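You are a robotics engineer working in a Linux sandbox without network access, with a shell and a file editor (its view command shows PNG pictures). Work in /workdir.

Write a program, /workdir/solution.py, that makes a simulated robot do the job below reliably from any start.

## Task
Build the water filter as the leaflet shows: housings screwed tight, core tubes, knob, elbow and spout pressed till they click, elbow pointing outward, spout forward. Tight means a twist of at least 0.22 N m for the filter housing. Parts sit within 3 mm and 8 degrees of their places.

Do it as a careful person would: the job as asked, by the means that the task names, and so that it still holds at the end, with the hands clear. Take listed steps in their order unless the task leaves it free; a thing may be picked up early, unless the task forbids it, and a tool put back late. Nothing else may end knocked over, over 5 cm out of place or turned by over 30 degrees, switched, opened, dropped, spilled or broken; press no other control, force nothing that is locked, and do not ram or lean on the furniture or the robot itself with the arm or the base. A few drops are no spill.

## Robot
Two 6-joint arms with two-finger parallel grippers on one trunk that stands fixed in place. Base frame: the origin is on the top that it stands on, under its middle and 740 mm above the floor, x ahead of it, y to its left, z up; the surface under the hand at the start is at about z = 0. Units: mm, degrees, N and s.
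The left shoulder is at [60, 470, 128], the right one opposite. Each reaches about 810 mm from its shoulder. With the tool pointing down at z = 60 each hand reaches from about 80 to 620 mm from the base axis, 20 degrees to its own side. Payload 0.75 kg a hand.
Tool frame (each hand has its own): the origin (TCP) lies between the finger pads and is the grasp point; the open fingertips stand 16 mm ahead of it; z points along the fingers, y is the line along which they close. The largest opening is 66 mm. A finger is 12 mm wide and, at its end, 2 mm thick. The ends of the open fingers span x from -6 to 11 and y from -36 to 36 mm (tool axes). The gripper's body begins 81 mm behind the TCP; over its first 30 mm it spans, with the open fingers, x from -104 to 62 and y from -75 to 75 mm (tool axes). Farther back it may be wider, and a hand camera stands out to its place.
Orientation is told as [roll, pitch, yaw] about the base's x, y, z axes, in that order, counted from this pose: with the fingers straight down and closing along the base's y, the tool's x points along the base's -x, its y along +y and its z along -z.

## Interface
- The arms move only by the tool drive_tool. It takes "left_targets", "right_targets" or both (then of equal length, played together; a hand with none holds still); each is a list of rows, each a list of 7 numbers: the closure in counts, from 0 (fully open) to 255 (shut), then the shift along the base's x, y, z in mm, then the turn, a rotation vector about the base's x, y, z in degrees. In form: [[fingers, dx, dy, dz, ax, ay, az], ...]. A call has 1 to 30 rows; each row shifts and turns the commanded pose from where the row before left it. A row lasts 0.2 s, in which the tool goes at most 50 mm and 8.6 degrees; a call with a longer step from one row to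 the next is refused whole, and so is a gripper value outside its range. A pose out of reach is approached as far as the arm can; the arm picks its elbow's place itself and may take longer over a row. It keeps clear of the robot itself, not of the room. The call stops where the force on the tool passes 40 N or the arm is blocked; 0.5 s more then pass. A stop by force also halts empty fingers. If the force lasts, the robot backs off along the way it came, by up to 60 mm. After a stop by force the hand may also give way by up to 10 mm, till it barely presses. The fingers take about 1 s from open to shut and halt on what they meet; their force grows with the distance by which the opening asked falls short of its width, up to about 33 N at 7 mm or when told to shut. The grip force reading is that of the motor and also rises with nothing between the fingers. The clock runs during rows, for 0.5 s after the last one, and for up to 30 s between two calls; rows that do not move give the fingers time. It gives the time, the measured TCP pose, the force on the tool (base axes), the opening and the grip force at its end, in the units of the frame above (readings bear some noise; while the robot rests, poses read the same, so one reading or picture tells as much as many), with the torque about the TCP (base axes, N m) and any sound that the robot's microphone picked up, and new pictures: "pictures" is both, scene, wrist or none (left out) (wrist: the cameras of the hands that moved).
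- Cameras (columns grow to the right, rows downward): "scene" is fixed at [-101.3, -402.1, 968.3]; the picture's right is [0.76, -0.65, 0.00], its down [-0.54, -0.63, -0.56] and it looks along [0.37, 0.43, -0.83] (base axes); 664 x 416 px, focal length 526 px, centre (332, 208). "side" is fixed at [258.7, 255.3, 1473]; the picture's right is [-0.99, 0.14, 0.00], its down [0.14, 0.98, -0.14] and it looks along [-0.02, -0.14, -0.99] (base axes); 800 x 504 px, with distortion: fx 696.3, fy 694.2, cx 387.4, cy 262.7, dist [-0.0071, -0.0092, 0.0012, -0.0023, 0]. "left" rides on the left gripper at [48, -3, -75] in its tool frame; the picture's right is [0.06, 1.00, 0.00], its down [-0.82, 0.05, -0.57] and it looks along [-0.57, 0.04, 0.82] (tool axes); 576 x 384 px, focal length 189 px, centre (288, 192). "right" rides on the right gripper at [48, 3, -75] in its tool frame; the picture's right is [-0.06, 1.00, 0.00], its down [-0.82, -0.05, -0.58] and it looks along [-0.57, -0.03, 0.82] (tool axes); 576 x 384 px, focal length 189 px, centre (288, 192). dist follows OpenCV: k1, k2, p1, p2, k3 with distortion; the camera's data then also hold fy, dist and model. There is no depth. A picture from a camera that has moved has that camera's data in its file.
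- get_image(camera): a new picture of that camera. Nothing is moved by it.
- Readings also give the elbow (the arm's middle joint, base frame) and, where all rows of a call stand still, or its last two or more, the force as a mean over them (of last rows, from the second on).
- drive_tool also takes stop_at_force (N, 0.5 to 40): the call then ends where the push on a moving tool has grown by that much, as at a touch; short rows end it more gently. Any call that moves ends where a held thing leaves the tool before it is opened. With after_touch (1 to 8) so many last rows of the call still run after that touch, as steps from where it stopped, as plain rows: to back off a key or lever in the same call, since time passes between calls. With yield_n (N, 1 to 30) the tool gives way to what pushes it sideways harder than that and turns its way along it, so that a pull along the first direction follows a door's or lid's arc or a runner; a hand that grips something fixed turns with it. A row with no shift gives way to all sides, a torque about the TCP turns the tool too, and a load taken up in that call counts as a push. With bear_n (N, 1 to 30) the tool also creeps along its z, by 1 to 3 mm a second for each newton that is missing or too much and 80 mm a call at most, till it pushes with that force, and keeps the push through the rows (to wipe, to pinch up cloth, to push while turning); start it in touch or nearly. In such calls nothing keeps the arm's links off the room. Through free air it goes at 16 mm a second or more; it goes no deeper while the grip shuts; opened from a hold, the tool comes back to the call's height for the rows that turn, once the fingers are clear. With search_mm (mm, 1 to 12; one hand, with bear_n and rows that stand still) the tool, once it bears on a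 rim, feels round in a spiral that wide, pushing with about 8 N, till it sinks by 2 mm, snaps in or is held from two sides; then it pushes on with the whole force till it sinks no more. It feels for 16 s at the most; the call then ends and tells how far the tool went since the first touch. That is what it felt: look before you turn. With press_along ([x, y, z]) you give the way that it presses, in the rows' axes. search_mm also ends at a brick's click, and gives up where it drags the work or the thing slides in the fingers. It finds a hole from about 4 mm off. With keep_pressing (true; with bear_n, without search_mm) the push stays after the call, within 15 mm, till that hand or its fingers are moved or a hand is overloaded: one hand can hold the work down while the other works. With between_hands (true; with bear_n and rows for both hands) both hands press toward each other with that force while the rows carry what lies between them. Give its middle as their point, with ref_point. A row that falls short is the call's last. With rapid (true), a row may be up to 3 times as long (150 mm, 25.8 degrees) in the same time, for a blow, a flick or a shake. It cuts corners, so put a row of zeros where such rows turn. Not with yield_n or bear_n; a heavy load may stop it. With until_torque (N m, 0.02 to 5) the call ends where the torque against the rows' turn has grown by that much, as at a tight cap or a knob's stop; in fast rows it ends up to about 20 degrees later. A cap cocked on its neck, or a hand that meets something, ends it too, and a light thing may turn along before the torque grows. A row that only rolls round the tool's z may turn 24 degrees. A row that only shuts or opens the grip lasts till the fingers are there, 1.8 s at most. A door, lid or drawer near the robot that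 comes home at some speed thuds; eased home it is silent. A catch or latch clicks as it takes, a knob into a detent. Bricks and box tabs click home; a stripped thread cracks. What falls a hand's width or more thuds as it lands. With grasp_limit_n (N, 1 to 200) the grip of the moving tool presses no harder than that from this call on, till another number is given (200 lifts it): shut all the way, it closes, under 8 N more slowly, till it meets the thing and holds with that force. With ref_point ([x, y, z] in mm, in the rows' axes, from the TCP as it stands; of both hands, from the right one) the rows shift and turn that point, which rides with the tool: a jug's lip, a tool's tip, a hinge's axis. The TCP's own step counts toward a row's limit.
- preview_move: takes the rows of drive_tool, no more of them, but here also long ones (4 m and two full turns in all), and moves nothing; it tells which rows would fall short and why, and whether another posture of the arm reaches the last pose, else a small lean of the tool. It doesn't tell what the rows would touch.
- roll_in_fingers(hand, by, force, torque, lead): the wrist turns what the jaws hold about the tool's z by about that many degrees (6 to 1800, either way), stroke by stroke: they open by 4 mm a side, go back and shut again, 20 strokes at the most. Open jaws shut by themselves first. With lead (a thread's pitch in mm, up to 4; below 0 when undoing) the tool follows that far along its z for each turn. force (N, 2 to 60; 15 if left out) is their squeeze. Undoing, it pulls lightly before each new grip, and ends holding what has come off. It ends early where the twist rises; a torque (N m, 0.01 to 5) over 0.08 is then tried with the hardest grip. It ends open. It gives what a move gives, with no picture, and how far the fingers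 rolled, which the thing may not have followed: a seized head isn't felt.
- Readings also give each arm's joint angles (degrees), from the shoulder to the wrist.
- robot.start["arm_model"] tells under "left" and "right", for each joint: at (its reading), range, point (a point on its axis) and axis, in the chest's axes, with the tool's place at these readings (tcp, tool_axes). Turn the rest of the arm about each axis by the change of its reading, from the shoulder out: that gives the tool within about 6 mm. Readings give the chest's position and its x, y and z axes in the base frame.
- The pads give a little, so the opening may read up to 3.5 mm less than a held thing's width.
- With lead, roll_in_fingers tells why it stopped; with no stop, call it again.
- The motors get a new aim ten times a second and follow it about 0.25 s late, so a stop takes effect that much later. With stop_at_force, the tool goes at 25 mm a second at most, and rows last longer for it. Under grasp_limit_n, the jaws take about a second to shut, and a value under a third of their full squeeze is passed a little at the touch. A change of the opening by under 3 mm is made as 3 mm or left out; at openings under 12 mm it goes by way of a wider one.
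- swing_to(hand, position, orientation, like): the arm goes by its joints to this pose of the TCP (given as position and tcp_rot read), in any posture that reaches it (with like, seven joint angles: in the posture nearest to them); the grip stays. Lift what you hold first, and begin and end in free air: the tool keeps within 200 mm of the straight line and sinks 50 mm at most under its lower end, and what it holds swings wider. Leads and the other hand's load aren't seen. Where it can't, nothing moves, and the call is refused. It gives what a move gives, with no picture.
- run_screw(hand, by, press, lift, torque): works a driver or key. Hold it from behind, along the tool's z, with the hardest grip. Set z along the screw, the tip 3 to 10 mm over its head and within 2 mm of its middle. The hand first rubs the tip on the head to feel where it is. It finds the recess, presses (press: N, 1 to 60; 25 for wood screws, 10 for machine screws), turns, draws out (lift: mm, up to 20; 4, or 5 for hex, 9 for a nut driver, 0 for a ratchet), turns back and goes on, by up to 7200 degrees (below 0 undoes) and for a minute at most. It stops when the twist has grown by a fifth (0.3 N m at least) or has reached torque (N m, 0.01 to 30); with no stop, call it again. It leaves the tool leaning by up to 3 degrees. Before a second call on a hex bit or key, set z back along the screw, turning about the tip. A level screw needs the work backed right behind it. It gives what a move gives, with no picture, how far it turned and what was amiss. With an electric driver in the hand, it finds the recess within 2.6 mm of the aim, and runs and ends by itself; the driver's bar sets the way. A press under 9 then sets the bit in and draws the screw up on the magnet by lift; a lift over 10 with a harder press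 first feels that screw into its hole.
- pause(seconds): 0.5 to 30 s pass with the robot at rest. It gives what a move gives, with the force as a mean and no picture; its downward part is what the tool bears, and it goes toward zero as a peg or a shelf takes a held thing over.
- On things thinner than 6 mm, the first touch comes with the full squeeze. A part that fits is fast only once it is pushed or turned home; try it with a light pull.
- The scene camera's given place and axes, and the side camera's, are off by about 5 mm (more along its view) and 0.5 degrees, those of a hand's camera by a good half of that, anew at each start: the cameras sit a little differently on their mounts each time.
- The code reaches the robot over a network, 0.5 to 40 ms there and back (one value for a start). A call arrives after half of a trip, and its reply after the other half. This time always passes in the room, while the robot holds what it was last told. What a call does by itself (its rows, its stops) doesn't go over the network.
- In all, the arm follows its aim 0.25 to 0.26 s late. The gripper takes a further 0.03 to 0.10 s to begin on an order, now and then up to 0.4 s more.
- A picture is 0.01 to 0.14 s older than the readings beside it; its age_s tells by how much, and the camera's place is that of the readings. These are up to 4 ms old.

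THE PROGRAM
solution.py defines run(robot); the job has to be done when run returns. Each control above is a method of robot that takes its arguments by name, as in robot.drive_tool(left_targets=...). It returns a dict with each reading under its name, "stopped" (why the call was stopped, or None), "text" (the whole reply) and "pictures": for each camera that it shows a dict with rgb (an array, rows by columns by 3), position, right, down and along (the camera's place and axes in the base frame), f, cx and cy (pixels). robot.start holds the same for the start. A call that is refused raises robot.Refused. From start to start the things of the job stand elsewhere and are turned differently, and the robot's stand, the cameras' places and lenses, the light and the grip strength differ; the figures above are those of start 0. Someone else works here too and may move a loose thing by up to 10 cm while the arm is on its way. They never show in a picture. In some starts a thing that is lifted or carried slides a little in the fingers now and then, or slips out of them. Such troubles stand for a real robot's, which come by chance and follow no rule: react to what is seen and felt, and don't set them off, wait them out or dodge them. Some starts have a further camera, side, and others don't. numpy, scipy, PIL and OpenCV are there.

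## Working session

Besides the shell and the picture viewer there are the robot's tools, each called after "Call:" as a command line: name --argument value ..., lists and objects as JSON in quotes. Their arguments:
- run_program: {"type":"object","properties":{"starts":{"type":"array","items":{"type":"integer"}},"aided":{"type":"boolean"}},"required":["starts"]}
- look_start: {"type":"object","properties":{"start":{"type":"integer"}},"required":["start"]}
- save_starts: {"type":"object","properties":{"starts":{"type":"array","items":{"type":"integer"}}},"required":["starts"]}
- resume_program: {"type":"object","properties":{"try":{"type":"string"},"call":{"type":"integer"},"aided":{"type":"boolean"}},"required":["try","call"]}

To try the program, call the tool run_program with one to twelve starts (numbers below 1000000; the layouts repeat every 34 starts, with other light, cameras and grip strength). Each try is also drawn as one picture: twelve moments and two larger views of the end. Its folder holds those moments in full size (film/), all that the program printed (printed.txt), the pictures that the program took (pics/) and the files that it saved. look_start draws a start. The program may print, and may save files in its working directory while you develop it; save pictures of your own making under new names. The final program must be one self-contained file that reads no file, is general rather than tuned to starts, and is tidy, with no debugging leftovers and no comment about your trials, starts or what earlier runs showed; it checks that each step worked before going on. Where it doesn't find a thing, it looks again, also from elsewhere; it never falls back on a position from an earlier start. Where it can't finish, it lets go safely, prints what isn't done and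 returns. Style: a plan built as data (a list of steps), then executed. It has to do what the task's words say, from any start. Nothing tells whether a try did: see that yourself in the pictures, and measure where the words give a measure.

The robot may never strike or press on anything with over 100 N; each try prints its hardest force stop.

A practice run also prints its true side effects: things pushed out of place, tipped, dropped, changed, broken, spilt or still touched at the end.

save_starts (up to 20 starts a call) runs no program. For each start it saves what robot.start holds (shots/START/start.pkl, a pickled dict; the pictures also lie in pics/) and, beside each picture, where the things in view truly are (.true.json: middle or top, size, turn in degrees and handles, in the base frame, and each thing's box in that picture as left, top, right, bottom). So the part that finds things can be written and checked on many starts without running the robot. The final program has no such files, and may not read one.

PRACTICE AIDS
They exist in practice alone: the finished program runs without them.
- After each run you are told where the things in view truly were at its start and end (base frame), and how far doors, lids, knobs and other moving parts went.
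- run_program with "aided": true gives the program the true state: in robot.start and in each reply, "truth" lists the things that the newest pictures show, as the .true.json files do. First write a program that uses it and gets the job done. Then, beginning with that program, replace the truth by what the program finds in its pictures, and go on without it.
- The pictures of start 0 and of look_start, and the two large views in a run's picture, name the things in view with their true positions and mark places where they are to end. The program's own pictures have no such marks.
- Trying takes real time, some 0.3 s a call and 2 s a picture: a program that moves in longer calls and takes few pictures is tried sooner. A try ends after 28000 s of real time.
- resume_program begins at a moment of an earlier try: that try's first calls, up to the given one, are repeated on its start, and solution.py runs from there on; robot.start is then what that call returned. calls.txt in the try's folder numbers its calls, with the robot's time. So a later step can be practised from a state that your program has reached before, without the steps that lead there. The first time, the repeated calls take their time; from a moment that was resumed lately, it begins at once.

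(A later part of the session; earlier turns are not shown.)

```bash
cd /workdir && wc -l src/*.py && cat src/job.py
```

```text
   255 src/arm.py
    57 src/dev.py
    39 src/dev0.py
    51 src/dv.py
   187 src/find.py
     9 src/head.py
   642 src/job.py
   135 src/kin.py
   148 src/parts.py
   343 src/place.py
   241 src/plan.py
   172 src/shapes.py
    93 src/sight.py
    34 src/steps.py
   186 src/view.py
  2592 total


# ---------------------------------------------------------------- handling the parts

TAKE_RISE, SLACK = 45.0, 2.0
FINGERTIPS = np.array([PAD_X, 0, FINGERTIP])


@dataclass
class Step:
    """One part to fit. Heights are those of its lower end: where it meets its place, how far it goes freely
    while it is held, where it ends, and what it has to pass over on the way."""
    what: str
    kind: str
    place: tuple
    rim: float
    free: float
    seat: float
    fasten: str = "lay"
    pointing: float = 0.0
    over: float = 0.0

    @property
    def top(self):
        """The height above which the part is carried to its place."""
        return max(self.rim, self.over)

    @property
    def inside(self):
        """Below this height the part has surely gone in; after a very short way that can't be felt."""
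        way = self.rim - self.free
        return self.rim - min(way / 2, 3) if way > 3.2 else np.inf

    def pose(self, height):
        return at(*self.place, height) @ spun(self.pointing)


class Handler(Workplace):
    """Takes parts up, follows them in the fingers and puts them down."""

    def __init__(self, robot):
        super().__init__(robot)
        self.last_seen = []
        for kind in KINDS.values():
            kind.grasps = Grasps(kind, kind.grips)

    def loose(self, name):
        return [part for part in self.parts if part.name == name and part.seat is None]

    def lose(self, part, point):
        """Note that a part has to be looked for, beginning near a point."""
        self.parts.remove(part)
        self.last_seen.append((part.kind, np.array(point)))

    def look_for(self, kind):
        """Find the parts that went astray, and a loose part of a kind if none is known. Returns whether one is at hand."""
        while self.last_seen:
            self.search_near(*self.last_seen.pop())
        if not self.loose(kind.name) and not self.search_table(kind):
            raise Failure(f"no {kind.name} is to be seen")
        for part in self.loose(kind.name):
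            if kind.tall and part.T[2, 2] > 0.9:
                T = self.see_turn(part)
                if T is None:
                    self.lose(part, part.T[:3, 3])
                else:
                    part.T = T
        return bool(self.loose(kind.name))

    def free_spots(self, part, radius, count):
        """Some places with room to put a part down, by turns near where it is and where both arms reach."""
        points = np.array([(x, y, 8.0) for x in range(135, 481, 15) for y in range(-345, 481, 15)])
        room = np.min([body.gap(points, radius + 60) for body in self.standing([part])], axis=0) - radius
        anchors, spots = [(2 * part.middle + self.base.T[:3, 3]) / 3, (250, 0, 0)], []
        while len(spots) < count and room.max() > 14:
            worth = np.where(room > 14, np.minimum(room, 50) - 0.2 * np.linalg.norm(points - anchors[len(spots) % 2], axis=1), -np.inf)
            spots.append(at(*points[worth.argmax(), :2]))
            room[np.linalg.norm(points - points[worth.argmax()], axis=1) < 50] = 0
        return spots

    def costs_at(self, part, T):
        """For each arm, the cost of each grasp of a part that rests at a pose."""
        return np.array([grasp_costs(arm, part.kind, T, approach_opening, TAKE_RISE, self.standing([part])) for arm in self.arms])

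    def standing_stopovers(self, part):
        """Poses in which a part could be stood on the table, each with the costs of its grasps there."""
        for spot in self.free_spots(part, part.solids[0].radius, 14) if part.kind.stands else ():
            costs = self.costs_at(part, at(0, 0, 1) @ spot)
            for turns in range(1 if part.kind.round else len(TURNS)):
                yield spot @ TURNS[turns], np.roll(costs, -turns, 2)

    def lying_stopovers(self, part):
        """The same for a part that is laid down as it lay, but elsewhere and turned."""
        middle = part.middle
        rest = at(-middle[0], -middle[1], -self.level(middle)) @ part.T
        for spot in self.free_spots(part, 0.85 * part.reach, 4) if part.T[2, 2] < 0.9 else ():
            for turning in TURNS[::2]:
                yield spot @ turning @ rest, self.costs_at(part, spot @ turning @ rest)

    def permitted(self, arm, tool):
        """Whether the robot lets a hand come to a pose, with some room to spare; near the shoulder it is asked."""
        if shoulder_room(arm, tool) > 25:
            return True
        self.park([other for other in self.arms if other is not arm])
        nearer = at(*4 * unit(arm.kin.shoulder[:2] - tool[:2, 3])) @ tool
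        return arm.reaches(route(arm, at(0, 0, TAKE_RISE) @ nearer, self.obstacles(arm)) + [arm.kin.inverse(nearer)])

    def choose(self, step):
        """The easiest way to get a part of the step's kind to its place, or at least a stage nearer to it."""
        kind, parts = KINDS[step.kind], self.loose(step.kind)
        parts = [part for part in parts if self.level(part.middle) == BASE_TOP] or parts
        target, rise = self.base.T @ step.pose(step.free + 1.5), step.top - step.free + 12
        leave = np.array([grasp_costs(arm, kind, target, release_opening, rise, self.standing(), step.fasten == "click") for arm in self.arms])
        leave += np.array([[10.0 * grip.lying] for grip, _ in kind.grasps.classes])
        ways = [Ways(self.arms, part, self.costs_at(part, part.T), leave) for part in parts]
        for enough, stopovers in ((5, self.standing_stopovers), (13, self.lying_stopovers)):
            if min(way.best().cost for way in ways) > enough:
                for way in ways:
                    way.widen(stopovers(way.part))
        while True:
            way = min(ways, key=lambda option: option.best().cost)
            best = way.best()
            if not np.isfinite(best.cost):
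                for part in parts:
                    self.lose(part, part.middle)
                raise Failure(f"there is no way to bring the {step.kind} to its place")
            if self.permitted(best.arm, best.part.T @ kind.grasps.tools[best.grasp]):
                break
            way.bar(best)
        trace("choose", step.what, best.arm.hand, best.cost, kind.grasps.classes[best.grasp[0]][0].height, kind.grasps.classes[best.grasp[0]][1], int(best.grasp[1]), best.part.T[:3, 3], None if best.stopover is None else best.stopover[:3, 2:].T.ravel())  # dbg
        return best

    def confirm(self, view, part, reach):
        """A loose part's pose as a close view shows it, or None if it is not there."""
        keep("confirm", self, view.arm, part=self.parts.index(part), reach=reach)  # dbg
        kind, others, upright = part.kind, self.things([part]), part.T[2, 2] > 0.99
        leans = all(angle(part.T[2, :3], rest[2, :3]) > 4 for rest in kind.rests) and (abs(part.T[2, 2]) > 0.07 or not kind.round)
        turns = not upright or not kind.round and not kind.tall
        if any(np.linalg.norm(part.T[:3, 3] - T[:3, 3]) < 6 for T in self.racked(kind)) and kind.name != "ring":
            reach = min(reach, 6)
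        shifts = np.linspace(-reach, reach, 2 * int(reach / 1.3) + 1)
        swept = sweep([view], part, others, spread(part.T, shifts, shifts, (-8, -4, 0, 4, 8) if turns else (0,)))
        prior = (3, 3, 1.5, 2, 2, 6) if leans else (3, 3, 1.0, 0.3, 0.3, 6 if turns else 0.02)

        def tested(guess, doubt=0.0):
            score, T = examine([view], part.moved(guess), others, prior, (4, 2.5, 1.5, 1.5))
            return score - doubt, T

        tried = [tested(part.T), tested(swept)]
        if upright and turns and reach > 3:
            tried += [tested(swept @ spun(yaw), 0.04) for yaw in range(20, 360, 20)]
        score, T = max(tried, key=lambda option: option[0])
        if 0.15 < score < 0.5:
            tried += [tested(at(*unit(view.eye - apply(T, part.centre)) * way) @ T, 0.1) for way in (-5, 5)]
            score, T = max(tried, key=lambda option: option[0])
        trace("confirm", part.name, score, difference(T, part.T, part.centre), np.sort([s for s, _ in tried])[::-1][:3], "leans" * bool(leans))  # dbg
        if score < 0.32:
            return None
        part.T = nudged(part.T, difference(T, part.T, part.centre) * (1, 1, 0, leans, leans, 1), part.centre)
        return T

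    def holds(self, arm):
        return -4 < arm.width - arm.grip.width < 2

    def take(self, transfer):
        """Pick a part up; false if a close look shows that it has to be taken in another way."""
        arm, part, kind = transfer.arm, transfer.part, transfer.part.kind
        grip, tool = kind.grasps.classes[transfer.grasp[0]][0], kind.grasps.tools[transfer.grasp]
        planned = part.T @ tool
        arm.shunned.append(planned)
        arm.open_to(approach_opening(grip))
        self.go(arm, backed_off(planned, part, FAR - 1), picture=True)
        seen = self.confirm(self.view(arm.hand, arm.reply), part, 14)
        if seen is None:
            before = part.T
            if self.level(part.middle) == RACK_TOP:
                self.find_again(arm, self.rack)
            if np.linalg.norm(difference(part.T, before)[:3]) < 5:
                self.lose(part, part.middle)
            return False
        change = difference(part.T @ tool, planned)
        if np.linalg.norm(change[:3]) > 6 or np.linalg.norm(change[3:]) > 10:
            arm.shunned.pop()
            return False
        above = backed_off(seen @ tool, part.moved(seen), 5)
        arm.follow(arm.line(above) + arm.line(seen @ tool, 10, above), picture=True)
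        closer = self.confirm(self.view(arm.hand, arm.reply), part, 3)
        seen = seen if closer is None else closer
        if arm.settle(seen @ tool, across=1.3, height=1.2, lean=1.5, tries=5) > 5:
            raise Failure(f"something keeps the fingers from the {part.name}")
        arm.fingers(0)
        trace("gripped", arm.width, arm.reply[arm.hand + "_gripper_force"], difference(seen @ tool, arm.T))  # dbg
        arm.part, arm.grip, arm.carried, arm.heard = part, grip, inv(arm.T) @ seen, ""
        arm.pinch = apply(tool, FINGERTIPS - grip.depth * EZ)
        if not self.holds(arm):
            self.let_go(arm)
            raise Failure(f"the fingers missed the {part.name}")
        axis = arm.carried[:3, 2]
        arm.carried = nudged(arm.carried, np.r_[0, -apply(arm.carried, arm.pinch)[1], 0, np.degrees(np.cross(axis, axis * (1, 0, 1)))], arm.pinch)
        arm.follow(arm.line(at(0, 0, 35) @ arm.T, 10), picture=True, free=False)
        arm.shunned.pop()
        self.see_held(arm, self.view(arm.hand, arm.reply))
        return True

    def see_held(self, arm, view, pressed=False):
        """Measure how a part sits in the fingers, where it may have slid or swung, all the more if it was pressed."""
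        keep("held", self, arm)  # dbg
        part, pivot, others = arm.part, arm.pinch, self.things()
        if not self.holds(arm):
            raise Failure(f"the {part.name} has slipped from the fingers")
        spin = 0.02 if part.kind.tall or part.kind.round and not arm.grip.aside else 4.0

        def fitted(carried, prior):
            axes = np.c_[np.cross(EY, carried[:3, 2]), EY, carried[:3, 2]]
            T, agreed, count = fit([view], part.moved(arm.T @ carried), others, prior, widths=(5, 3, 2, 1.5, 1.5),
                                   place=lambda x: arm.T @ nudged(carried, np.r_[x[:3], axes @ x[3:]], pivot))
            return agreed / (count + 20), inv(arm.T) @ T, count

        firm = fitted(arm.carried, np.array([1.5, 0.7, 0.8, 2.0 if arm.grip.aside else 0.4, 0.6, spin]))
        way_out = FINGERTIP + 1 - apply(arm.carried, pivot)[2]
        slides = [arm.T @ nudged(arm.carried, np.array([x, 0, z, 0, swing, 0]), pivot)
                  for x in np.arange(-7.5, 8, 1.5) for z in np.arange(-9, np.clip(way_out, 1, 10), 1.5) for swing in range(-24, 25, 3)]
        guess = inv(arm.T) @ sweep([view], part.moved(arm.T @ firm[1]), others, np.array(slides))
        slid = fitted(guess, np.array([2.5, 0.7, 2.5, 3.0 if arm.grip.aside else 0.7, 4.0, spin]))
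        doubt = 0.03 if pressed else 0.09 + 4.5 / (firm[2] + 20) + 0.003 * angle(slid[1][:3, 2], firm[1][:3, 2])
        trace("held", part.name, arm.width, "SLID" * bool(slid[0] > firm[0] + doubt), firm[0], difference(firm[1], arm.carried, pivot), slid[0], difference(slid[1], arm.carried, pivot))  # dbg
        arm.sureness, arm.carried, _ = slid if slid[0] > firm[0] + doubt else firm

    def best_turn(self, arm, target, rise):
        """The turn about its own axis with which a held part is most easily left at a pose, or None if it can't be."""
        turns = TURNS if arm.part.kind.round else TURNS[:1]
        costs = pose_costs(arm, target @ turns @ inv(arm.carried), release_opening(arm.grip), rise, self.standing(), SLACK, presses=True)
        return turns[costs.argmin()] if np.isfinite(costs.min()) else None

    def check_reach(self, arm, tool):
        """Make sure that a hand can still get to a pose, now that it is known how its part sits."""
        if np.isinf(pose_costs(arm, tool[None], arm.width, 0, self.standing(), 2 * SLACK)[0]):
            raise Failure(f"the {arm.part.name} sits badly in the fingers")

    def finger_room(self, arm, rest):
        """How far above a resting pose the held part has to stay, to keep the fingertips off the table."""
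        tips = hand_spheres(arm.width)[:12]
        return max(0.0, 1.5 - np.min(apply(rest @ inv(arm.carried), tips[:, :3])[:, 2] - tips[:, 3]))

    def put_down(self, arm, rest):
        """Put the held part on the table, in a pose in which it rests."""
        part, turning = arm.part, self.best_turn(arm, at(0, 0, 3 + self.finger_room(arm, rest)) @ rest, TAKE_RISE)
        if turning is None:
            raise Failure(f"the {part.name} sits badly in the fingers")
        rest = rest @ turning
        arm.shunned.append(rest @ inv(arm.carried))
        self.go(arm, at(0, 0, 20 + self.finger_room(arm, rest)) @ rest @ inv(arm.carried), picture=True)
        self.see_held(arm, self.view(arm.hand, arm.reply))
        level = at(0, 0, self.finger_room(arm, rest)) @ rest @ inv(arm.carried)
        self.check_reach(arm, level)
        arm.follow(arm.line(at(0, 0, 2) @ level, 6), free=False)
        arm.sink(at(0, 0, -5) @ level, apply(arm.carried, (0, 0, 0) if rest[2, 2] > 0.9 else part.centre))
        trace("stood", difference(arm.T @ arm.carried, rest))  # dbg
        arm.shunned.pop()
        self.let_go(arm)
        part.T = at(*difference(part.T, rest)[:2]) @ rest
        if not (part.kind.tall and rest[2, 2] > 0.9) and self.confirm(self.view(arm.hand, arm.reply), part, 8) is None:
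            self.lose(part, part.T[:3, 3])
< truncated lines 281-393 >
... 0):
            try:
                arm.push(at(0, 0, max(height - 1, step.seat - 1)) @ level, -force * EZ, point)
            except Interrupted:
                force = np.inf
            before, height = height, difference(arm.T, level, point)[2]
            trace("pressed", force, difference(arm.T, level, point), arm.reply[arm.hand + "_contact_force"], arm.heard)  # dbg
            force += 4 * (before - height < 1.2)
        if "snap" in arm.heard:
            self.fast.add(step.what)
        return height

    def press_held(self, arm, step, level):
        """Press the held part home, ever harder, as long as it stays upright over its place."""
        for least, most in ((6, 6), (10, 14), (18, 26)):
            height = self.press(arm, step, level, arm.carried[:3, 3], least, most)
            if step.what in self.fast:
                return
            if most > 6 or height > step.free + 1:
                arm.play([], picture=True, still=1)
                level = self.look_and_align(arm, step, pressed=True)
                off = difference(arm.T, level, arm.carried[:3, 3])
                trace("unclicked", off)  # dbg
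                if np.hypot(*off[:2]) > 2.5 or np.hypot(*off[3:5]) > 7 or off[2] > step.rim - 2:
                    raise Failure(f"the {step.kind} does not go on straight")
        if off[2] > step.free + 2.5:
            raise Failure(f"the {step.kind} does not go on")

    def hover(self, step, part, height, tools, opening, rise, price=0.0):
        """Bring a hand over a part that stands in its place at some height, for the easiest of some tool poses in its frame.
        Returns the arm, which pose it is, and where the hand's camera says that pose would be with the part at height 0."""
        part.T = self.base.T @ step.pose(height)
        costs = np.array([price + pose_costs(arm, part.T @ tools, opening, rise, self.standing([part]), presses=True) for arm in self.arms])
        if not np.isfinite(costs.min()):
            raise Failure(f"no hand can press the {step.kind}")
        arm, best = self.arms[costs.min(1).argmin()], costs.min(0).argmin()
        trace("hover", arm.hand, costs.min(), int(best))  # dbg
        arm.open_to(opening)
        self.go(arm, at(0, 0, rise) @ part.T @ tools[best], picture=True)
        seen = self.see_base(self.view(arm.hand, arm.reply))
        place = at(*apply(seen, (*step.place, height)) - height * EZ) @ spun(heading(seen[:3, 0]) + step.pointing)
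        return arm, best, place @ tools[best]

    def square(self, arm, step):
        """Take the spout, which is loose on its port, anew by its bend: the flat fingers turn it just the right way,
        which can't be done once it has clicked. Then press it home. Returns the arm that holds it."""
        part = arm.part
        self.let_go(arm)
        tools = np.array([hand_pose((BEND_AHEAD, 0, BEND.height), facing, tilt) @ at(-PAD_X, 0, BEND.depth - FINGERTIP)
                          for facing in (0, 180) for tilt in BEND.tilts])
        arm, best, level = self.hover(step, part, step.free, tools, FULL_OPENING, 40)
        arm.follow(arm.line(at(0, 0, step.free) @ level, 8))
        arm.settle(at(0, 0, step.free) @ level, across=0.8, lean=0.6, tries=4)
        arm.heard, arm.grip = "", BEND
        arm.fingers(0)
        trace("squared", arm.width, difference(arm.T, level), arm.reply[arm.hand + "_contact_force"], arm.reply[arm.hand + "_wrist_torque"])  # dbg
        if not self.holds(arm) or abs(difference(arm.T, level)[5]) > 4:
            raise Failure("the spout does not point the right way")
        arm.part, arm.carried, arm.pinch = part, inv(tools[best]), tools[best, :3, 3]
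        self.press(arm, step, level, np.zeros(3), 6, 26)
        return arm

    def install(self, arm, step):
        """Put the held part in its place and let go of it. Returns a view of it there."""
        turning = self.fitting_turn(arm, step)
        if turning is None:
            raise Failure(f"the {step.kind} sits badly in the fingers")
        arm.shunned.append(self.base.T @ step.pose(step.free) @ turning @ inv(arm.carried))
        self.go(arm, self.base.T @ step.pose(step.top + 12) @ turning @ inv(arm.carried), picture=True)
        level = self.look_and_align(arm, step)
        self.check_reach(arm, at(0, 0, step.free + 1.5) @ level)
        self.enter(arm, step, level)
        if arm.part.kind.tall and "snap" not in arm.heard:
            arm = self.square(arm, step)
        elif step.fasten == "click":
            self.press_held(arm, step, level)
        self.count_in(step, arm.part)
        self.let_go(arm)
        return self.view(arm.hand, arm.reply)

    def count_in(self, step, part):
        self.fitted[step.what], part.seat = part, step.pose(step.seat)
        part.T = self.base.T @ part.seat

    def see_fitted(self, step, view):
        """How far a part is from its seat (a nudge in the base's axes), or None if the view does not show it there."""
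        part = self.fitted[step.what]
        keep("fitted", self, view.arm, part=self.parts.index(part), step=step.what)  # dbg
        base, others = self.see_base(view), self.things([part])

        def tested(guess, tilt, doubt=0.0):
            hue = 0.55 if step.kind == "ring" else 0.25
            score, T = examine([view], part.moved(base @ guess), others, (1.5, 1.5, 3, tilt, tilt, 5), (5, 3, 2, 1.5), hue)
            return score - doubt, T

        tried = [tested(step.pose(height), 2) for height in np.arange(step.seat, min(step.rim + 1, step.seat + 30), 5)]
        if step.kind == "ring":
            tried += [tested(nudged(step.pose(step.rim - 6.5), np.r_[3 * way, 16 * np.cross(EZ, way)]), 5, 0.06) for way in TURNS[::3, :3, 0]]
        score, T = max(tried, key=lambda option: option[0])
        trace("FITTED", step.what, score, difference(inv(base) @ T, part.seat), np.array([s for s, _ in tried]))  # dbg
        if score > 0.4:
            return difference(inv(base) @ T, part.seat)
        sunk = step.seat + 2 * part.reach < step.rim
        return np.zeros(6) if sunk and hue_miss([view], part.moved(base @ part.seat), others) < 0.45 else None

    def inspect(self, step, view=None):
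        """The same, with further looks where a first view is lacking or does not tell."""
        off = self.see_fitted(step, view) if view else None
        point = apply(self.base.T, (*step.place, 0))[:2]
        for look in CHECK_LOOKS:
            if off is None:
                for view in self.look_at(self.nearest_arm(point), point, *look):
                    off = self.see_fitted(step, view)
        return off

    def tamp(self, step, height, tilt):
        """Press a part that stands in its place at some height home with the fingertips: across the way
        that they were set before, and one on the side that is tilted up. Returns a view of it."""
        part = self.fitted[step.what]
        thumbs = Grasps(part.kind, [part.kind.thumb])
        tools = thumbs.tools.reshape(-1, 4, 4)
        spans = (step.pose(0) @ tools)[:, :3, 1]
        price = thumbs.cost.ravel() + 0.4 * np.abs(spans @ tilt) + sum(8 * (spans @ span) ** 4 for span in self.spans[-3:])
        arm, best, level = self.hover(step, part, height, tools, part.kind.thumb.width, 16, price)
        level = at(0, 0, -THUMB_GAP) @ level
        self.spans.append(spans[best])
        arm.follow(arm.line(at(0, 0, height + 5) @ level, 10))
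        arm.settle(at(0, 0, height + 4) @ level, FINGERTIPS, across=0.8, tries=3)
        arm.heard = ""
        arm.sink(at(0, 0, step.seat - 1) @ level, FINGERTIPS)
        self.press(arm, step, level, FINGERTIPS, 6, 30 if step.fasten == "click" else 10)
        trace("tamped", step.what, difference(arm.T, level, FINGERTIPS))  # dbg
        arm.relax()
        arm.follow(arm.line(at(0, 0, max(height, step.rim) + 30) @ level, 10), picture=True, free=False)
        return self.view(arm.hand, arm.reply)

    def screw(self, step):
        """Turn a housing down its thread, stroke by stroke, until it is tight. Returns a view of it."""
        part, options = self.fitted[step.what], []
        tools = self.base.T @ step.pose(SCREW_GRIP) @ TURNS @ pose(TOOL_DOWN)
        for arm in self.arms:
            costs, rolls = pose_costs(arm, tools, FULL_OPENING, 30, self.standing([part])), arm.kin.inverse(tools)[:, 5]
            options.append((np.minimum(costs, 50)[np.abs(rolls) < STROKE / 2].mean(), np.abs(rolls + STROKE / 2).argmin(), arm))
        _, first, arm = min(options, key=lambda option: option[0])
        trace("screw", arm.hand, [round(o[0], 2) for o in options], arm.kin.inverse(tools[first]))  # dbg
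        arm.open_to(FULL_OPENING)
        self.go(arm, at(0, 0, 36) @ tools[first], picture=True)
        seen = self.see_base(self.view(arm.hand, arm.reply))
        goal, turned = pose(tools[first][:3, :3], apply(seen, (*step.place, SCREW_GRIP))), 0.0
        arm.follow(arm.line(goal, 10))
        while step.what not in self.fast:
            if turned > MOST_TURN:
                raise Failure("the housing does not get tight")
            arm.follow(between(arm, arm.q, arm.kin.inverse(goal)))
            arm.settle(goal, across=0.9, tries=3)
            arm.fingers(0)
            if abs(arm.width - 2 * part.solids[-1].radius + 2) > 3:
                raise Failure("the fingers missed the housing")
            arm.push(arm.T, -5 * EZ, rows=2)
            if turned > LATE_TURN and arm.twist() < 0.15:
                arm.rub(np.array([0, 0, SCREW_GRIP - step.rim]), 4.0)
            turned = self.stroke(arm, step, turned)
            arm.relax()
            arm.fingers(FULL_OPENING)
        arm.follow(arm.line(at(0, 0, 45) @ arm.T, 12), picture=True)
        return self.view(arm.hand, arm.reply)

    def stroke(self, arm, step, before):
        """Turn the gripped housing on: freely at first, then in ever smaller steps. Returns its whole turn so far."""
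        start, turned = arm.q[5], before
        if turned < RUN_DOWN - 20:
            arm.roll(min(STROKE, RUN_DOWN - turned), 8, until_torque=0.3)
        while True:
            turned, twist = before + arm.q[5] - start, arm.twist()
            trace("roll", turned, twist, arm.width, arm.reply[arm.hand + "_contact_force"])  # dbg
            if twist > (TIGHT if turned > NEARLY_DOWN else MOST_TWIST):
                self.fast.add(step.what)
            if step.what in self.fast or turned > before + STROKE - 6:
                return turned
            if arm.roll(10 if twist < 0.18 else 3.5, 3):
                raise Interrupted(arm.reply["stopped"])

    def secure(self, step, view):
        """See that a part is in its place, and screw or press it home where that is still to do."""
        soft, self.spans = step.kind == "ring", []
        for attempt in range(6):
            off = self.inspect(step, view)
            laid = step.fasten == "lay" and off is not None
            if step.what in self.fast or laid and off[2] < 2.8 + 2 * (attempt and not soft) and (attempt or np.hypot(*off[:2]) < 2.6):
                return
            if off is None and (attempt > 1 or not soft):
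                self.trace_missing(step)
                if step.what in self.fast:
                    return
            height = step.free if off is None else step.seat + max(off[2], 0)
            if laid and attempt > (3 if soft else 1) and height > step.rim - 10:
                part = self.fitted.pop(step.what)
                part.T, part.seat = at(0, 0, 3) @ self.base.T @ nudged(part.seat, off), None
                break
            view = self.screw(step) if step.fasten == "screw" else self.tamp(step, height, np.zeros(3) if off is None else off[3:])
        raise Failure(f"the {step.kind} does not go home")

    def trace_missing(self, step):
        """Look for a part that does not show in its place, and fail if it turns up elsewhere."""
        part = self.fitted.pop(step.what)
        self.parts.remove(part)
        found = self.search_near(part.kind, part.T[:3, 3]) or self.search_table(part.kind)
        if found and np.linalg.norm((found.middle - part.middle)[:2]) > 6:
            raise Failure(f"the {step.kind} is not in its place")
        self.parts = [other for other in self.parts if other is not found] + [part]
        self.count_in(step, part)
        if step.fasten == "lay":
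            self.fast.add(step.what)
            print(f"The {step.what} does not show clearly in its place, but it is nowhere else.")

    def raise_clear(self, arm, step):
        """After a trouble, note what a hand has lost or has to leave in its place, and raise the hand clear."""
        arm.relax()
        tip = apply(arm.T, arm.carried[:3, 3] if arm.part else FINGERTIPS)
        away = np.linalg.norm(tip[:2] - apply(self.base.T, (*step.place, 0))[:2])
        if arm.part and "snap" in arm.heard and away < 8:
            self.fast.add(step.what)
        if arm.part and (step.what in self.fast or not self.holds(arm)):
            part, arm.part = arm.part, None
            if away < 8 or step.what in self.fast:
                self.count_in(step, part)
            else:
                self.lose(part, tip)
        if not arm.part and arm.closure == 255:
            arm.fingers(arm.width + 10)
        rise = max(step.top + 12 - tip[2], 10 if arm.part else 30) if away < 40 else 30
        if arm.T[2, 3] < 280:
            arm.follow(arm.line(at(0, 0, rise) @ arm.T, 10), free=False)

    def perform(self, step):
        """Do one step, with fresh tries after a trouble."""
        for attempt in range(TRIES):
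            try:
                for arm in self.busy():
                    arm.resync()
                view, holder = None, next((arm for arm in self.arms if arm.part), None)
                if holder and (attempt % 2 == 0 or holder.sureness < 0.18 or self.fitting_turn(holder, step) is None):
                    self.put_aside(holder)
                    holder = None
                if step.what not in self.fitted:
                    view = self.install(holder or self.fetch(step), step)
                self.secure(step, view)
                for arm in self.arms:
                    arm.shunned = []
                return
            except (Failure, Interrupted, self.robot.Refused) as trouble:
                reason = str(trouble)
                trace("TROUBLE", step.what, trouble); print("TROUBLE", _T["n"], step.what, str(trouble)[:70])  # dbg
                for arm in self.busy():
                    with suppress(Interrupted, self.robot.Refused):
                        self.raise_clear(arm, step)
        raise Failure(reason)

    def leave(self):
        """Put down what is held and draw the hands back."""
        for arm in self.busy():
            for _ in range(3):
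                with suppress(Failure, Interrupted, self.robot.Refused):
                    if arm.part and self.holds(arm):
                        self.put_aside(arm)
                    arm.part = None
                    self.park([arm])
```

```bash
cd /workdir && cat src/steps.py && cat src/parts.py && cat only2.py && cat build.py
```

```text
# ---------------------------------------------------------------- the plan

CARTRIDGES = {"sediment": "white cartridge", "carbon": "black cartridge", "mineral": "green cartridge"}

PLAN = [
    *[Step(f"{name} seal ring", "ring", boss, BOSS_TOP, 43.5, BASE_TOP) for name, boss in BOSSES.items()],
    *[Step(f"{name} core tube", "tube", boss, BOSS_TOP, 31, BASE_TOP, "click") for name, boss in BOSSES.items()],
    *[Step(f"{name} cartridge", CARTRIDGES[name], boss, TUBE_TOP, BOSS_TOP, BOSS_TOP) for name, boss in BOSSES.items()],
    *[Step(f"{name} top disc", "disc", boss, TUBE_TOP, 115, 115) for name, boss in BOSSES.items()],
    *[Step(f"{name} housing", "housing", boss, BOSS_TOP, 41.2, 33.5, "screw", over=TUBE_TOP) for name, boss in BOSSES.items()],
    Step("inlet strainer", "strainer", INLET, PORT_TOP, 51.5, BASE_TOP),
    Step("check valve", "valve", OUTLET, PORT_TOP, 51.5, BASE_TOP),
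    Step("knob", "knob", PIN, PIN_TOP, 32.5, BASE_TOP, "click"),
    Step("elbow", "elbow", INLET, PORT_TOP, 51.5, 49.5, "click", pointing=180.0),
    Step("spout", "spout", OUTLET, PORT_TOP, 51.5, 49.5, "click", pointing=-90.0),
]


def run(robot):
    job, to_do = Job(robot), list(PLAN)
    try:
        views = job.survey()
        job.find_furniture(views)
        job.find_parts(views, [step.kind for step in PLAN])
        while to_do:
            if job.skipping(to_do): continue  # dbg
            job.perform(to_do[0])
            to_do.pop(0)
    except (Failure, Interrupted, robot.Refused) as trouble:
        print(f"Stopped: {trouble}. Not done: {', '.join(step.what for step in to_do)}.")
    finally:
        job.leave()


# ---------------------------------------------------------------- the filter's parts

WHITE, GREY, BLACK, CHROME = (1.44, 1.4, 1.36), (0.84, 0.84, 0.87), (0.3, 0.3, 0.32), (0.7, 0.7, 0.72)
BLUE, GREEN, RED, YELLOW = (0.32, 0.55, 1.05), (0.45, 0.9, 0.57), (1.15, 0.39, 0.36), (1.3, 1.02, 0.34)
ORANGE, WOOD, GLASS = (1.28, 0.58, 0.32), (1.05, 0.8, 0.55), (0.7, 0.81, 0.88)

BASE_TOP, BOSS_TOP, PORT_TOP, PIN_TOP, TUBE_TOP = 29.0, 44.9, 58.0, 39.5, 137.0
BOSSES = {"sediment": (-85.0, 18.3), "carbon": (0.0, 18.3), "mineral": (85.0, 18.3)}
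INLET, OUTLET, PIN = (-142.8, 18.3), (142.8, 18.3), (-142.6, -37.7)
RACK_TOP, RACK_PEG = 8.0, (45.0, 105.0)
RACK_RINGS = [(-42.4, y, 16.0) for y in (-95.0, 0.0, 95.0)]
RACK_TUBES = [(45.0, y, RACK_TOP) for y in (-110.0, -55.0, 0.0)]
RACK_PLACES = {"ring": RACK_RINGS, "tube": RACK_TUBES, "spout": [(*RACK_PEG, RACK_TOP)]}


def is_shiny(solid):
    return np.array_equal(solid.colour, CHROME)


def base_solids():
    solids = [Box((-163.6, -61.4, 3), (163.6, 61.4, BASE_TOP), WHITE)]
    for x, y in BOSSES.values():
        solids += [Tube(23.25, BASE_TOP, BOSS_TOP, WHITE, 19.45, at(x, y), inside=(0.5,) * 3, side=(1.8, 1.75, 1.7)),
                   Tube(11.1, BASE_TOP, BOSS_TOP, GREY, 5.3, at(x, y), side=(0.45,) * 3),
                   Tube(19.45, BASE_TOP, BASE_TOP + 0.2, BLACK, 0, at(x, y), edges=False)]
    for x, y in (INLET, OUTLET):
        solids += [Tube(13.3, BASE_TOP, PORT_TOP, GREY, 8.4, at(x, y)),
                   Tube(8.4, BASE_TOP, BASE_TOP + 0.2, BLACK, 0, at(x, y), edges=False)]
    for x, colour in ((0.0, BLACK), (85.0, GREEN)):
        solids.append(Box((x - 31.8, -49.6, BASE_TOP), (x + 31.8, -27.8, BASE_TOP + 0.1), colour))
    return solids + [Tube(3, BASE_TOP, PIN_TOP, GREY, 0, at(*PIN), edges=False)]


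def rack_solids():
    solids = [Box((-80.3, -139.8, 0), (80.3, 139.8, RACK_TOP), WOOD),
              Tube(12.7, RACK_TOP, 17, WOOD, 0, at(*RACK_PEG))]
    for x, y, z in RACK_RINGS:
        solids += [Box((x - 33, y + d - 3, RACK_TOP), (x + 33, y + d + 3, z), WOOD) for d in (-12, 12)]
    return solids + [Tube(11.8, RACK_TOP, 26, WOOD, 6.4, at(x, y)) for x, y, _ in RACK_TUBES]


def leaflet_solids():
    return [Box((0, -215, -4), (305, 215, 0), WHITE, pose(turn(EY, -58), (0, 0, 5))),
            Box((10, -215, 0), (170, 215, 4), WHITE, edges=False)]


def behind_leaflet(T):
    """The room under a leaflet that stands at a pose, and the wall that it stands before."""
    return [Body("leaflet's back", [Box((0, -215, -150), (305, 215, 0), WHITE, leaflet_solids()[0].frame)], T),
            Body("wall", [Box((215, -900, 0), (400, 900, 900), WHITE)], at(*T[:2, 3]))]


def cartridge_solids(colour):
    return [Tube(18.3, 0, 70, colour, 5.8)] + [Tube(18.5, z, z + 3.5, GREY, 18.3) for z in (2.5, 64)]


def spout_solids():
    bends = [(0, 0, 18), (0, 0, 96), (3, 0, 106.5), (10.5, 0, 114), (21, 0, 117), (32, 0, 117), (42, 0, 113), (46, 0, 103), (46, 0, 96)]
    return [Tube(17.5, 0, 18, CHROME)] + [rod(a, b, 4.5, CHROME) for a, b in zip(bends, bends[1:])]


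def lying(length, radius):
    return pose(turn(EY, 90), (-length / 2, 0, radius))


def upturned(length):
    return pose(turn(EX, 180), (0, 0, length))


def spout_lying(side):
    return pose(turn(EY, 97) @ turn(EZ, 90 * side), (-55, 0, 18.5))


@dataclass
class Grip:
    """A pinch across a part's axis. Tilts are those of the fingers from that axis; depth is how far the tips overlap."""
    height: float
    width: float
    depth: float
    tilts: tuple
    cost: float = 0.0
    aside: float = 0.0
    lying: bool = False


@dataclass
class Kind:
    """A sort of part: its shape about its own z, how it may rest on a top, how it is held, and where fingertips press it.
    A tall one's turn does not show from close by. Guards are room that the hand leaves free, lest it turn the part."""
    name: str
    solids: list
    rests: list
    grips: list
    thumb: Grip = None
    round: bool = True
    stands: bool = True
    tall: bool = False
    guards: tuple = ()
    grasps: object = field(default=None, repr=False)


UPRIGHT, THUMB_GAP = np.eye(4), 4.0
STEEP, ACROSS = (0, 10, -10, 20, -20, 30, -30, 40, -40, 50, -50), (30, -30, 45, -45, 60, -60, 75, -75, 90, -90)


def across(height, width, depth, cost, tilts=ACROSS):
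    return Grip(height, width, depth, tilts, cost, lying=True)


def thumb(height, opening, tilts=STEEP[:7]):
    return Grip(height + THUMB_GAP, opening, 0, tilts)


KINDS = {kind.name: kind for kind in [
    Kind("ring", [Tube(29, 0, 5, ORANGE, 23.8)], [UPRIGHT],
         [Grip(3.7, 6, 2, STEEP[:7], aside=aside) for aside in (26.4, -26.4)], thumb(5, 52, STEEP[:5])),
    Kind("tube", [Tube(4.9, 0, 108, GREY)], [lying(108, 5)],
         [Grip(66, 10, 16, (0, 10, 20, 30)), across(70, 10, 3, 3)], thumb(108, 0), stands=False),
    *[Kind(name + " cartridge", cartridge_solids(colour), [UPRIGHT, lying(70, 18.5)],
           [Grip(55, 37, 14, STEEP), across(45, 37, 10, 3)], thumb(70, 24))
      for name, colour in (("white", WHITE), ("black", BLACK), ("green", GREEN))],
    Kind("disc", [Tube(21, 0, 3.6, BLUE, 5.4), Tube(11, 3.6, 16, BLUE, 5.4)], [UPRIGHT],
         [Grip(11, 22, 5, STEEP), Grip(12, 22, 4, STEEP, 0.5)], thumb(3.6, 30)),
    Kind("housing", [Tube(28.5, 0, 15, WHITE, 24), Tube(26, 15, 106.5, GLASS), Tube(28.2, 106.5, 114.5, WHITE)],
         [lying(114.5, 28.5), UPRIGHT],
         [Grip(110, 57, 14, (0, 10, -10, 20, 30)), Grip(110, 57, 14, (-20, -30), 1.5),
          across(72, 56, 12, 1), across(92, 56, 12, 1), across(52, 56, 12, 3, ACROSS[4:]), across(32, 56, 12, 5, ACROSS[4:])]),
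    *[Kind(name, [Tube(radius, 0, 16, colour, creases=False)], [UPRIGHT, lying(16, 8)],
           [Grip(12.5, 16, 4, STEEP), across(12.5, 16, 3, 3)], thumb(16, 0, STEEP[:3]))
      for name, radius, colour in (("strainer", 7.5, YELLOW), ("valve", 7.85, RED))],
    Kind("knob", [Tube(12.95, 0, 15.4, BLACK, creases=False)], [UPRIGHT],
         [Grip(9.5, 26, 6, STEEP), Grip(11, 26, 4.5, STEEP, 0.5)], thumb(15.4, 0)),
    Kind("elbow", [Tube(17.7, 0, 12.1, WHITE), Tube(11, 12.1, 25.2, WHITE), rod((0, 0, 19.6), (33.8, 0, 19.6), 3.8, WHITE)],
         [UPRIGHT], [Grip(8, 35, 5, STEEP), Grip(9, 35, 3.5, STEEP, 0.5)], thumb(25.2, 0), round=False),
    Kind("spout", spout_solids(), [spout_lying(1), spout_lying(-1), UPRIGHT],
         [Grip(11, 34, 6, (30, 40, 50)), Grip(33, 9.5, 8, (30, 40, 50), 2.5), Grip(85, 9.5, 16, STEEP[:9], 6),
          *[across(height, 9.5, 8, 2, (45, 60, 75, 90)) for height in (40, 55, 70)],
          *[across(height, 9.5, 8, 5, (-75, -90)) for height in (45, 65)]],
         thumb(18, 22, (30, 40, 50)), round=False, tall=True, guards=(rod((46, 0, 92), (46, 0, 112), 17, CHROME),)),
]}


class Part(Body):
    def __init__(self, kind, T=None):
        super().__init__(kind.name, kind.solids, T)
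        self.kind, self.seat = kind, None


def main(robot):
    job = Job(robot)
    views = job.survey()
    job.find_furniture(views)
    job.find_parts(views, [step.kind for step in PLAN])
    plain, err = job.see_turn, 22 * (1 if int(job.base.T[0, 3]) % 2 else -1)
    def wrong(part):
        T = plain(part)
        return None if T is None else T @ spun(err)
    job.see_turn = wrong
    to_do = [s for s in PLAN if s.kind in ('spout',)]
    while to_do: job.skipping(to_do)
    job.leave()
    print('err', err, *[l[:120] for l in _T['lines'] if 'squared' in l or 'pressed' in l or 'hover' in l], sep='\n')
"""python build.py [extra modules] : dev build;  python build.py final : tidy build"""
import sys,os,re
CORE=[m for m in 'head kin shapes parts view arm plan sight find place job steps'.split() if os.path.exists(f'src/{m}.py')]
def source(extra=(),final=False):
    mods=CORE+([] if final else ['dev'])+list(extra)
    txt=''.join(open(m if m.endswith('.py') else f'src/{m}.py').read() for m in mods)
    if final: txt=''.join(l for l in txt.splitlines(True) if not l.rstrip().endswith('# dbg'))
    return txt
if __name__=='__main__':
    final=sys.argv[1:]==['final']
    txt=source([] if final else sys.argv[1:],final); compile(txt,'solution.py','exec')
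    open('solution.py','w').write(txt); print(len(txt.splitlines()),'lines')
```

```bash
cd /workdir && sed -n 275,400p src/job.py; cat src/dev.py
```

```text
                tools = at(0, 0, 3 + self.finger_room(arm, rest @ roll)) @ spot @ TURNS @ rest @ roll @ inv(arm.carried)
                costs = pose_costs(arm, tools, release_opening(arm.grip), TAKE_RISE, self.standing())
                options.append((costs.min() + price, price, spot @ TURNS[costs.argmin()] @ rest @ roll))
        if not options:
            raise Failure(f"there is no room to put the {part.name} down")
        _, price, rest = min(options, key=lambda option: option[0])
        self.put_down(arm, rest)
        if price > 5 and part in self.parts:
            self.lose(part, apply(rest, part.centre))

    def let_go(self, arm):
        """Open the fingers and draw them off, with a picture of what they leave."""
        arm.relax()
        q, T, part, arm.part = arm.q, arm.T, arm.part, None
        part.T = T @ arm.carried
        arm.fingers(release_opening(arm.grip))
        trace("opened", difference(arm.T, T)[:3])  # dbg
        arm.follow(arm.line(backed_off(T, part, 22), 12, T), picture=True, start=q)

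    def fetch(self, step):
        """Get a part into a hand that can bring it to its place."""
        for _ in range(8):
            transfer = self.look_for(KINDS[step.kind]) and self.choose(step)
            if transfer and self.take(transfer):
                if transfer.stopover is None:
                    return transfer.arm
                self.put_down(transfer.arm, transfer.stopover)
        raise Failure(f"the {step.kind} could not be taken")


# ---------------------------------------------------------------- fitting the parts

TRIES, INWARD = 7, 0.4
BEND, BEND_AHEAD = Grip(112, 9.5, 12, STEEP[:9]), 10.0
SCREW_GRIP, STROKE, RUN_DOWN, NEARLY_DOWN, LATE_TURN, MOST_TURN = 148.0, 240.0, 1020.0, 1060.0, 1400.0, 2900.0
TIGHT, MOST_TWIST = 0.45, 0.8
CHECK_LOOKS = [(0, -25, 200, -12), (60, 20, 200, -5), (-60, 20, 200, -5)]


class Job(Handler):
    """Fits the parts to the base, and checks each."""

    def __init__(self, robot):
        super().__init__(robot)
        self.fitted, self.fast, self.spans = {}, set(), []

    def see_base(self, view):
        """The base's pose as an arm's camera shows it from where that arm is."""
        arm = view.arm
        held = [arm.part.moved(arm.T @ arm.carried)] if arm.part else []
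        others, guess = self.things([self.base]) + held, self.base
        for wide in (False, True):
            if wide:
                shifts = np.arange(-20, 21, 2.0)
                guess = guess.moved(sweep([view], guess, others, spread(guess.T, shifts, shifts, np.arange(-8, 8.1, 1.0))))
            T, agreed, count = fit([view], guess, others, (4, 4, 2, 0.5, 0.5, 1.5), widths=(7, 4, 2.5, 1.5, 1.5))
            trace("base", int(agreed), count, difference(T, self.base.T))  # dbg
            if count < 30:
                return self.base.T
            if agreed > (0.4 if wide and np.linalg.norm(difference(T, self.base.T)[:3]) < 5 else 0.55) * count:
                self.move(self.base, at(*T[:2, 3]) @ spun(heading(T[:3, 0])))
                return T
        self.find_again(arm, self.base)
        raise Failure("the base was not where it had been")

    def look_and_align(self, arm, step, pressed=False):
        """From the hand's last picture: the tool pose that has the held part upright over its place, at height 0."""
        view = self.view(arm.hand, arm.reply)
        self.see_held(arm, view, pressed)
        seen, held = self.see_base(view), arm.T @ arm.carried
        facing = heading(held[:3, 0]) if arm.part.kind.round else heading(seen[:3, 0]) + step.pointing
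        place = at(*apply(seen, (*step.place, step.rim)) - step.rim * EZ) @ spun(facing)
        return place @ at(*-INWARD * unit(arm.pinch * (1, 1, 0)) * bool(arm.grip.aside)) @ inv(arm.carried)

    def fitting_turn(self, arm, step):
        return self.best_turn(arm, self.base.T @ step.pose(step.free + 3), step.top - step.free + 10)

    def enter(self, arm, step, level):
        """Lower the held part onto or into its place, feeling for it if need be."""
        tip, floor = arm.carried[:3, 3], max(step.rim - 6.5, step.free - 0.8)
        for height in sorted({step.top, step.rim}, reverse=True):
            arm.follow(arm.line(at(0, 0, height + 3.5) @ level, 10), free=height == step.top)
            arm.settle(at(0, 0, height + 3) @ level, tip, across=0.7 if height == step.rim else 1.2, tries=4)
        height = floor + arm.sink(at(0, 0, floor) @ level, tip)
        caught = min(step.inside, max(step.free + 1, step.rim - 3))
        rubs = [(2.5, floor + 1.3 if step.fasten == "click" else caught), (4.5, caught)] if np.isfinite(step.inside) else [(2.0, caught)]
        for reach, above in rubs:
            if height > above:
                arm.rub(tip, reach)
                trace("rubbed", reach, difference(arm.T, level, tip))  # dbg
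                height = floor + arm.sink(at(0, 0, floor) @ level, tip)
        trace("enter", step.kind, difference(arm.T, level, tip))  # dbg
        if height > step.inside and step.fasten != "screw":
            raise Failure(f"the {step.kind} did not go into its place")
        if step.free < floor - 1:
            arm.follow(arm.line(at(0, 0, step.free) @ level, 8), free=False)
            arm.sink(at(0, 0, step.free - 0.8) @ level, tip)

    def press(self, arm, step, level, point, least, most):
        """Press a part down, harder whenever it does not move, until it clicks or should be home. Returns its height."""
        force, height = least, difference(arm.T, level, point)[2]
        while force <= most and "snap" not in arm.heard and height > step.seat - (3.5 if step.fasten == "click" else 0):
            try:
                arm.push(at(0, 0, max(height - 1, step.seat - 1)) @ level, -force * EZ, point)
            except Interrupted:
                force = np.inf
            before, height = height, difference(arm.T, level, point)[2]
            trace("pressed", force, difference(arm.T, level, point), arm.reply[arm.hand + "_contact_force"], arm.heard)  # dbg
            force += 4 * (before - height < 1.2)
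        if "snap" in arm.heard:
            self.fast.add(step.what)
        return height

    def press_held(self, arm, step, level):
        """Press the held part home, ever harder, as long as it stays upright over its place."""
        for least, most in ((6, 6), (10, 14), (18, 26)):
            height = self.press(arm, step, level, arm.carried[:3, 3], least, most)
            if step.what in self.fast:
                return
            if most > 6 or height > step.free + 1:
                arm.play([], picture=True, still=1)
                level = self.look_and_align(arm, step, pressed=True)
                off = difference(arm.T, level, arm.carried[:3, 3])
                trace("unclicked", off)  # dbg
                if np.hypot(*off[:2]) > 2.5 or np.hypot(*off[3:5]) > 7 or off[2] > step.rim - 2:
                    raise Failure(f"the {step.kind} does not go on straight")


import pickle, time, traceback
np.set_printoptions(precision=2, suppress=True, linewidth=220)
_T = {'lines': [], 'n': 0, 't0': time.time(), 'echo': False, 'cpu': time.process_time()}
def trace(*a):
    s = f"[{_T['n']}] " + ' '.join(f'{x:.2f}' if isinstance(x, (float, np.floating)) else str(x) for x in a)
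    _T['lines'].append(s)
    if _T['echo']: print(s)
_T['snaps'] = []
def keep(tag, j, arm, **k):
    _T['snaps'].append(dict(tag=tag, n=_T['n'], hand=arm.hand, offset=[a.offset.copy() for a in j.arms], mount=[a.mount.copy() for a in j.arms], white=dict(j.white),
          reply=[{k: v for k, v in a.reply.items() if k not in ('pictures', 'text')} for a in j.arms], base=j.base.T.copy(), rack=j.rack.T.copy(), leaflet=j.leaflet.T.copy(),
          parts=[(p.name, p.T.copy(), p.seat) for p in j.parts], held=None if arm.part is None else (j.parts.index(arm.part), arm.grip.__dict__, arm.pinch, arm.carried), **k))
def _skipping(job, to_do):
    step = to_do[0]
    trace("STEP", step.what)
    try: job.perform(step)
    except Failure as trouble:
        print("NOT DONE", step.what, trouble); trace("NOT DONE", step.what, trouble); job.leave(); _T['bad'] = _T.get('bad', 0) + 1
        if _T['bad'] > 2: to_do[1:] = []
    to_do.pop(0); return True
Job.skipping = _skipping
class Rec:
    def __init__(s, robot):
        s.robot = robot; s.start = robot.start; s.Refused = robot.Refused; s.log = [('start', {}, s.strip(robot.start), time.time())]
    def strip(s, r):
        r = dict(r)
        if r.get('pictures'): r['pictures'] = {c: {k: v for k, v in p.items() if k != 'rgb'} for c, p in r['pictures'].items()}
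        return r
    def __getattr__(s, n):
        f = getattr(s.robot, n)
        def g(**k):
            _T['n'] += 1
            try: r = f(**k)
            except s.Refused as e:
                s.log.append((n, k, {'refused': str(e)}, time.time())); raise
            s.log.append((n, k, s.strip(r), time.time())); return r
        return g
    def save(s):
        pickle.dump(s.log, open('log.pkl', 'wb')); pickle.dump(_T['snaps'], open('snaps.pkl', 'wb')); open('trace.txt', 'w').write('\n'.join(_T['lines']) + '\n')
_plain_run = globals().get('run')
def main(robot): _plain_run(robot)
def tell_truth(robot):
    if 'truth' not in robot.start: return
    seen = {}
    for cam in robot.start['pictures']:
        t = robot.get_image(camera=cam)['truth']
        for x in (t['things'] if isinstance(t, dict) else t):
            if isinstance(x, dict) and any(k in x.get('name', '') for k in ('base', 'spout', 'elbow', 'knob')): seen[x['name']] = (x['centre'][2], x['yaw'], x['tilt'])
    print('TRUTH', seen)
def run(robot):
    rec = Rec(robot)
    try: main(rec); tell_truth(rec)
    except Exception: print(traceback.format_exc()[-900:]); trace(traceback.format_exc())
    finally:
        print('calls', _T['n'], 'real', int(time.time() - _T['t0']), 'cpu', int(time.process_time() - _T['cpu'])); rec.save()
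```

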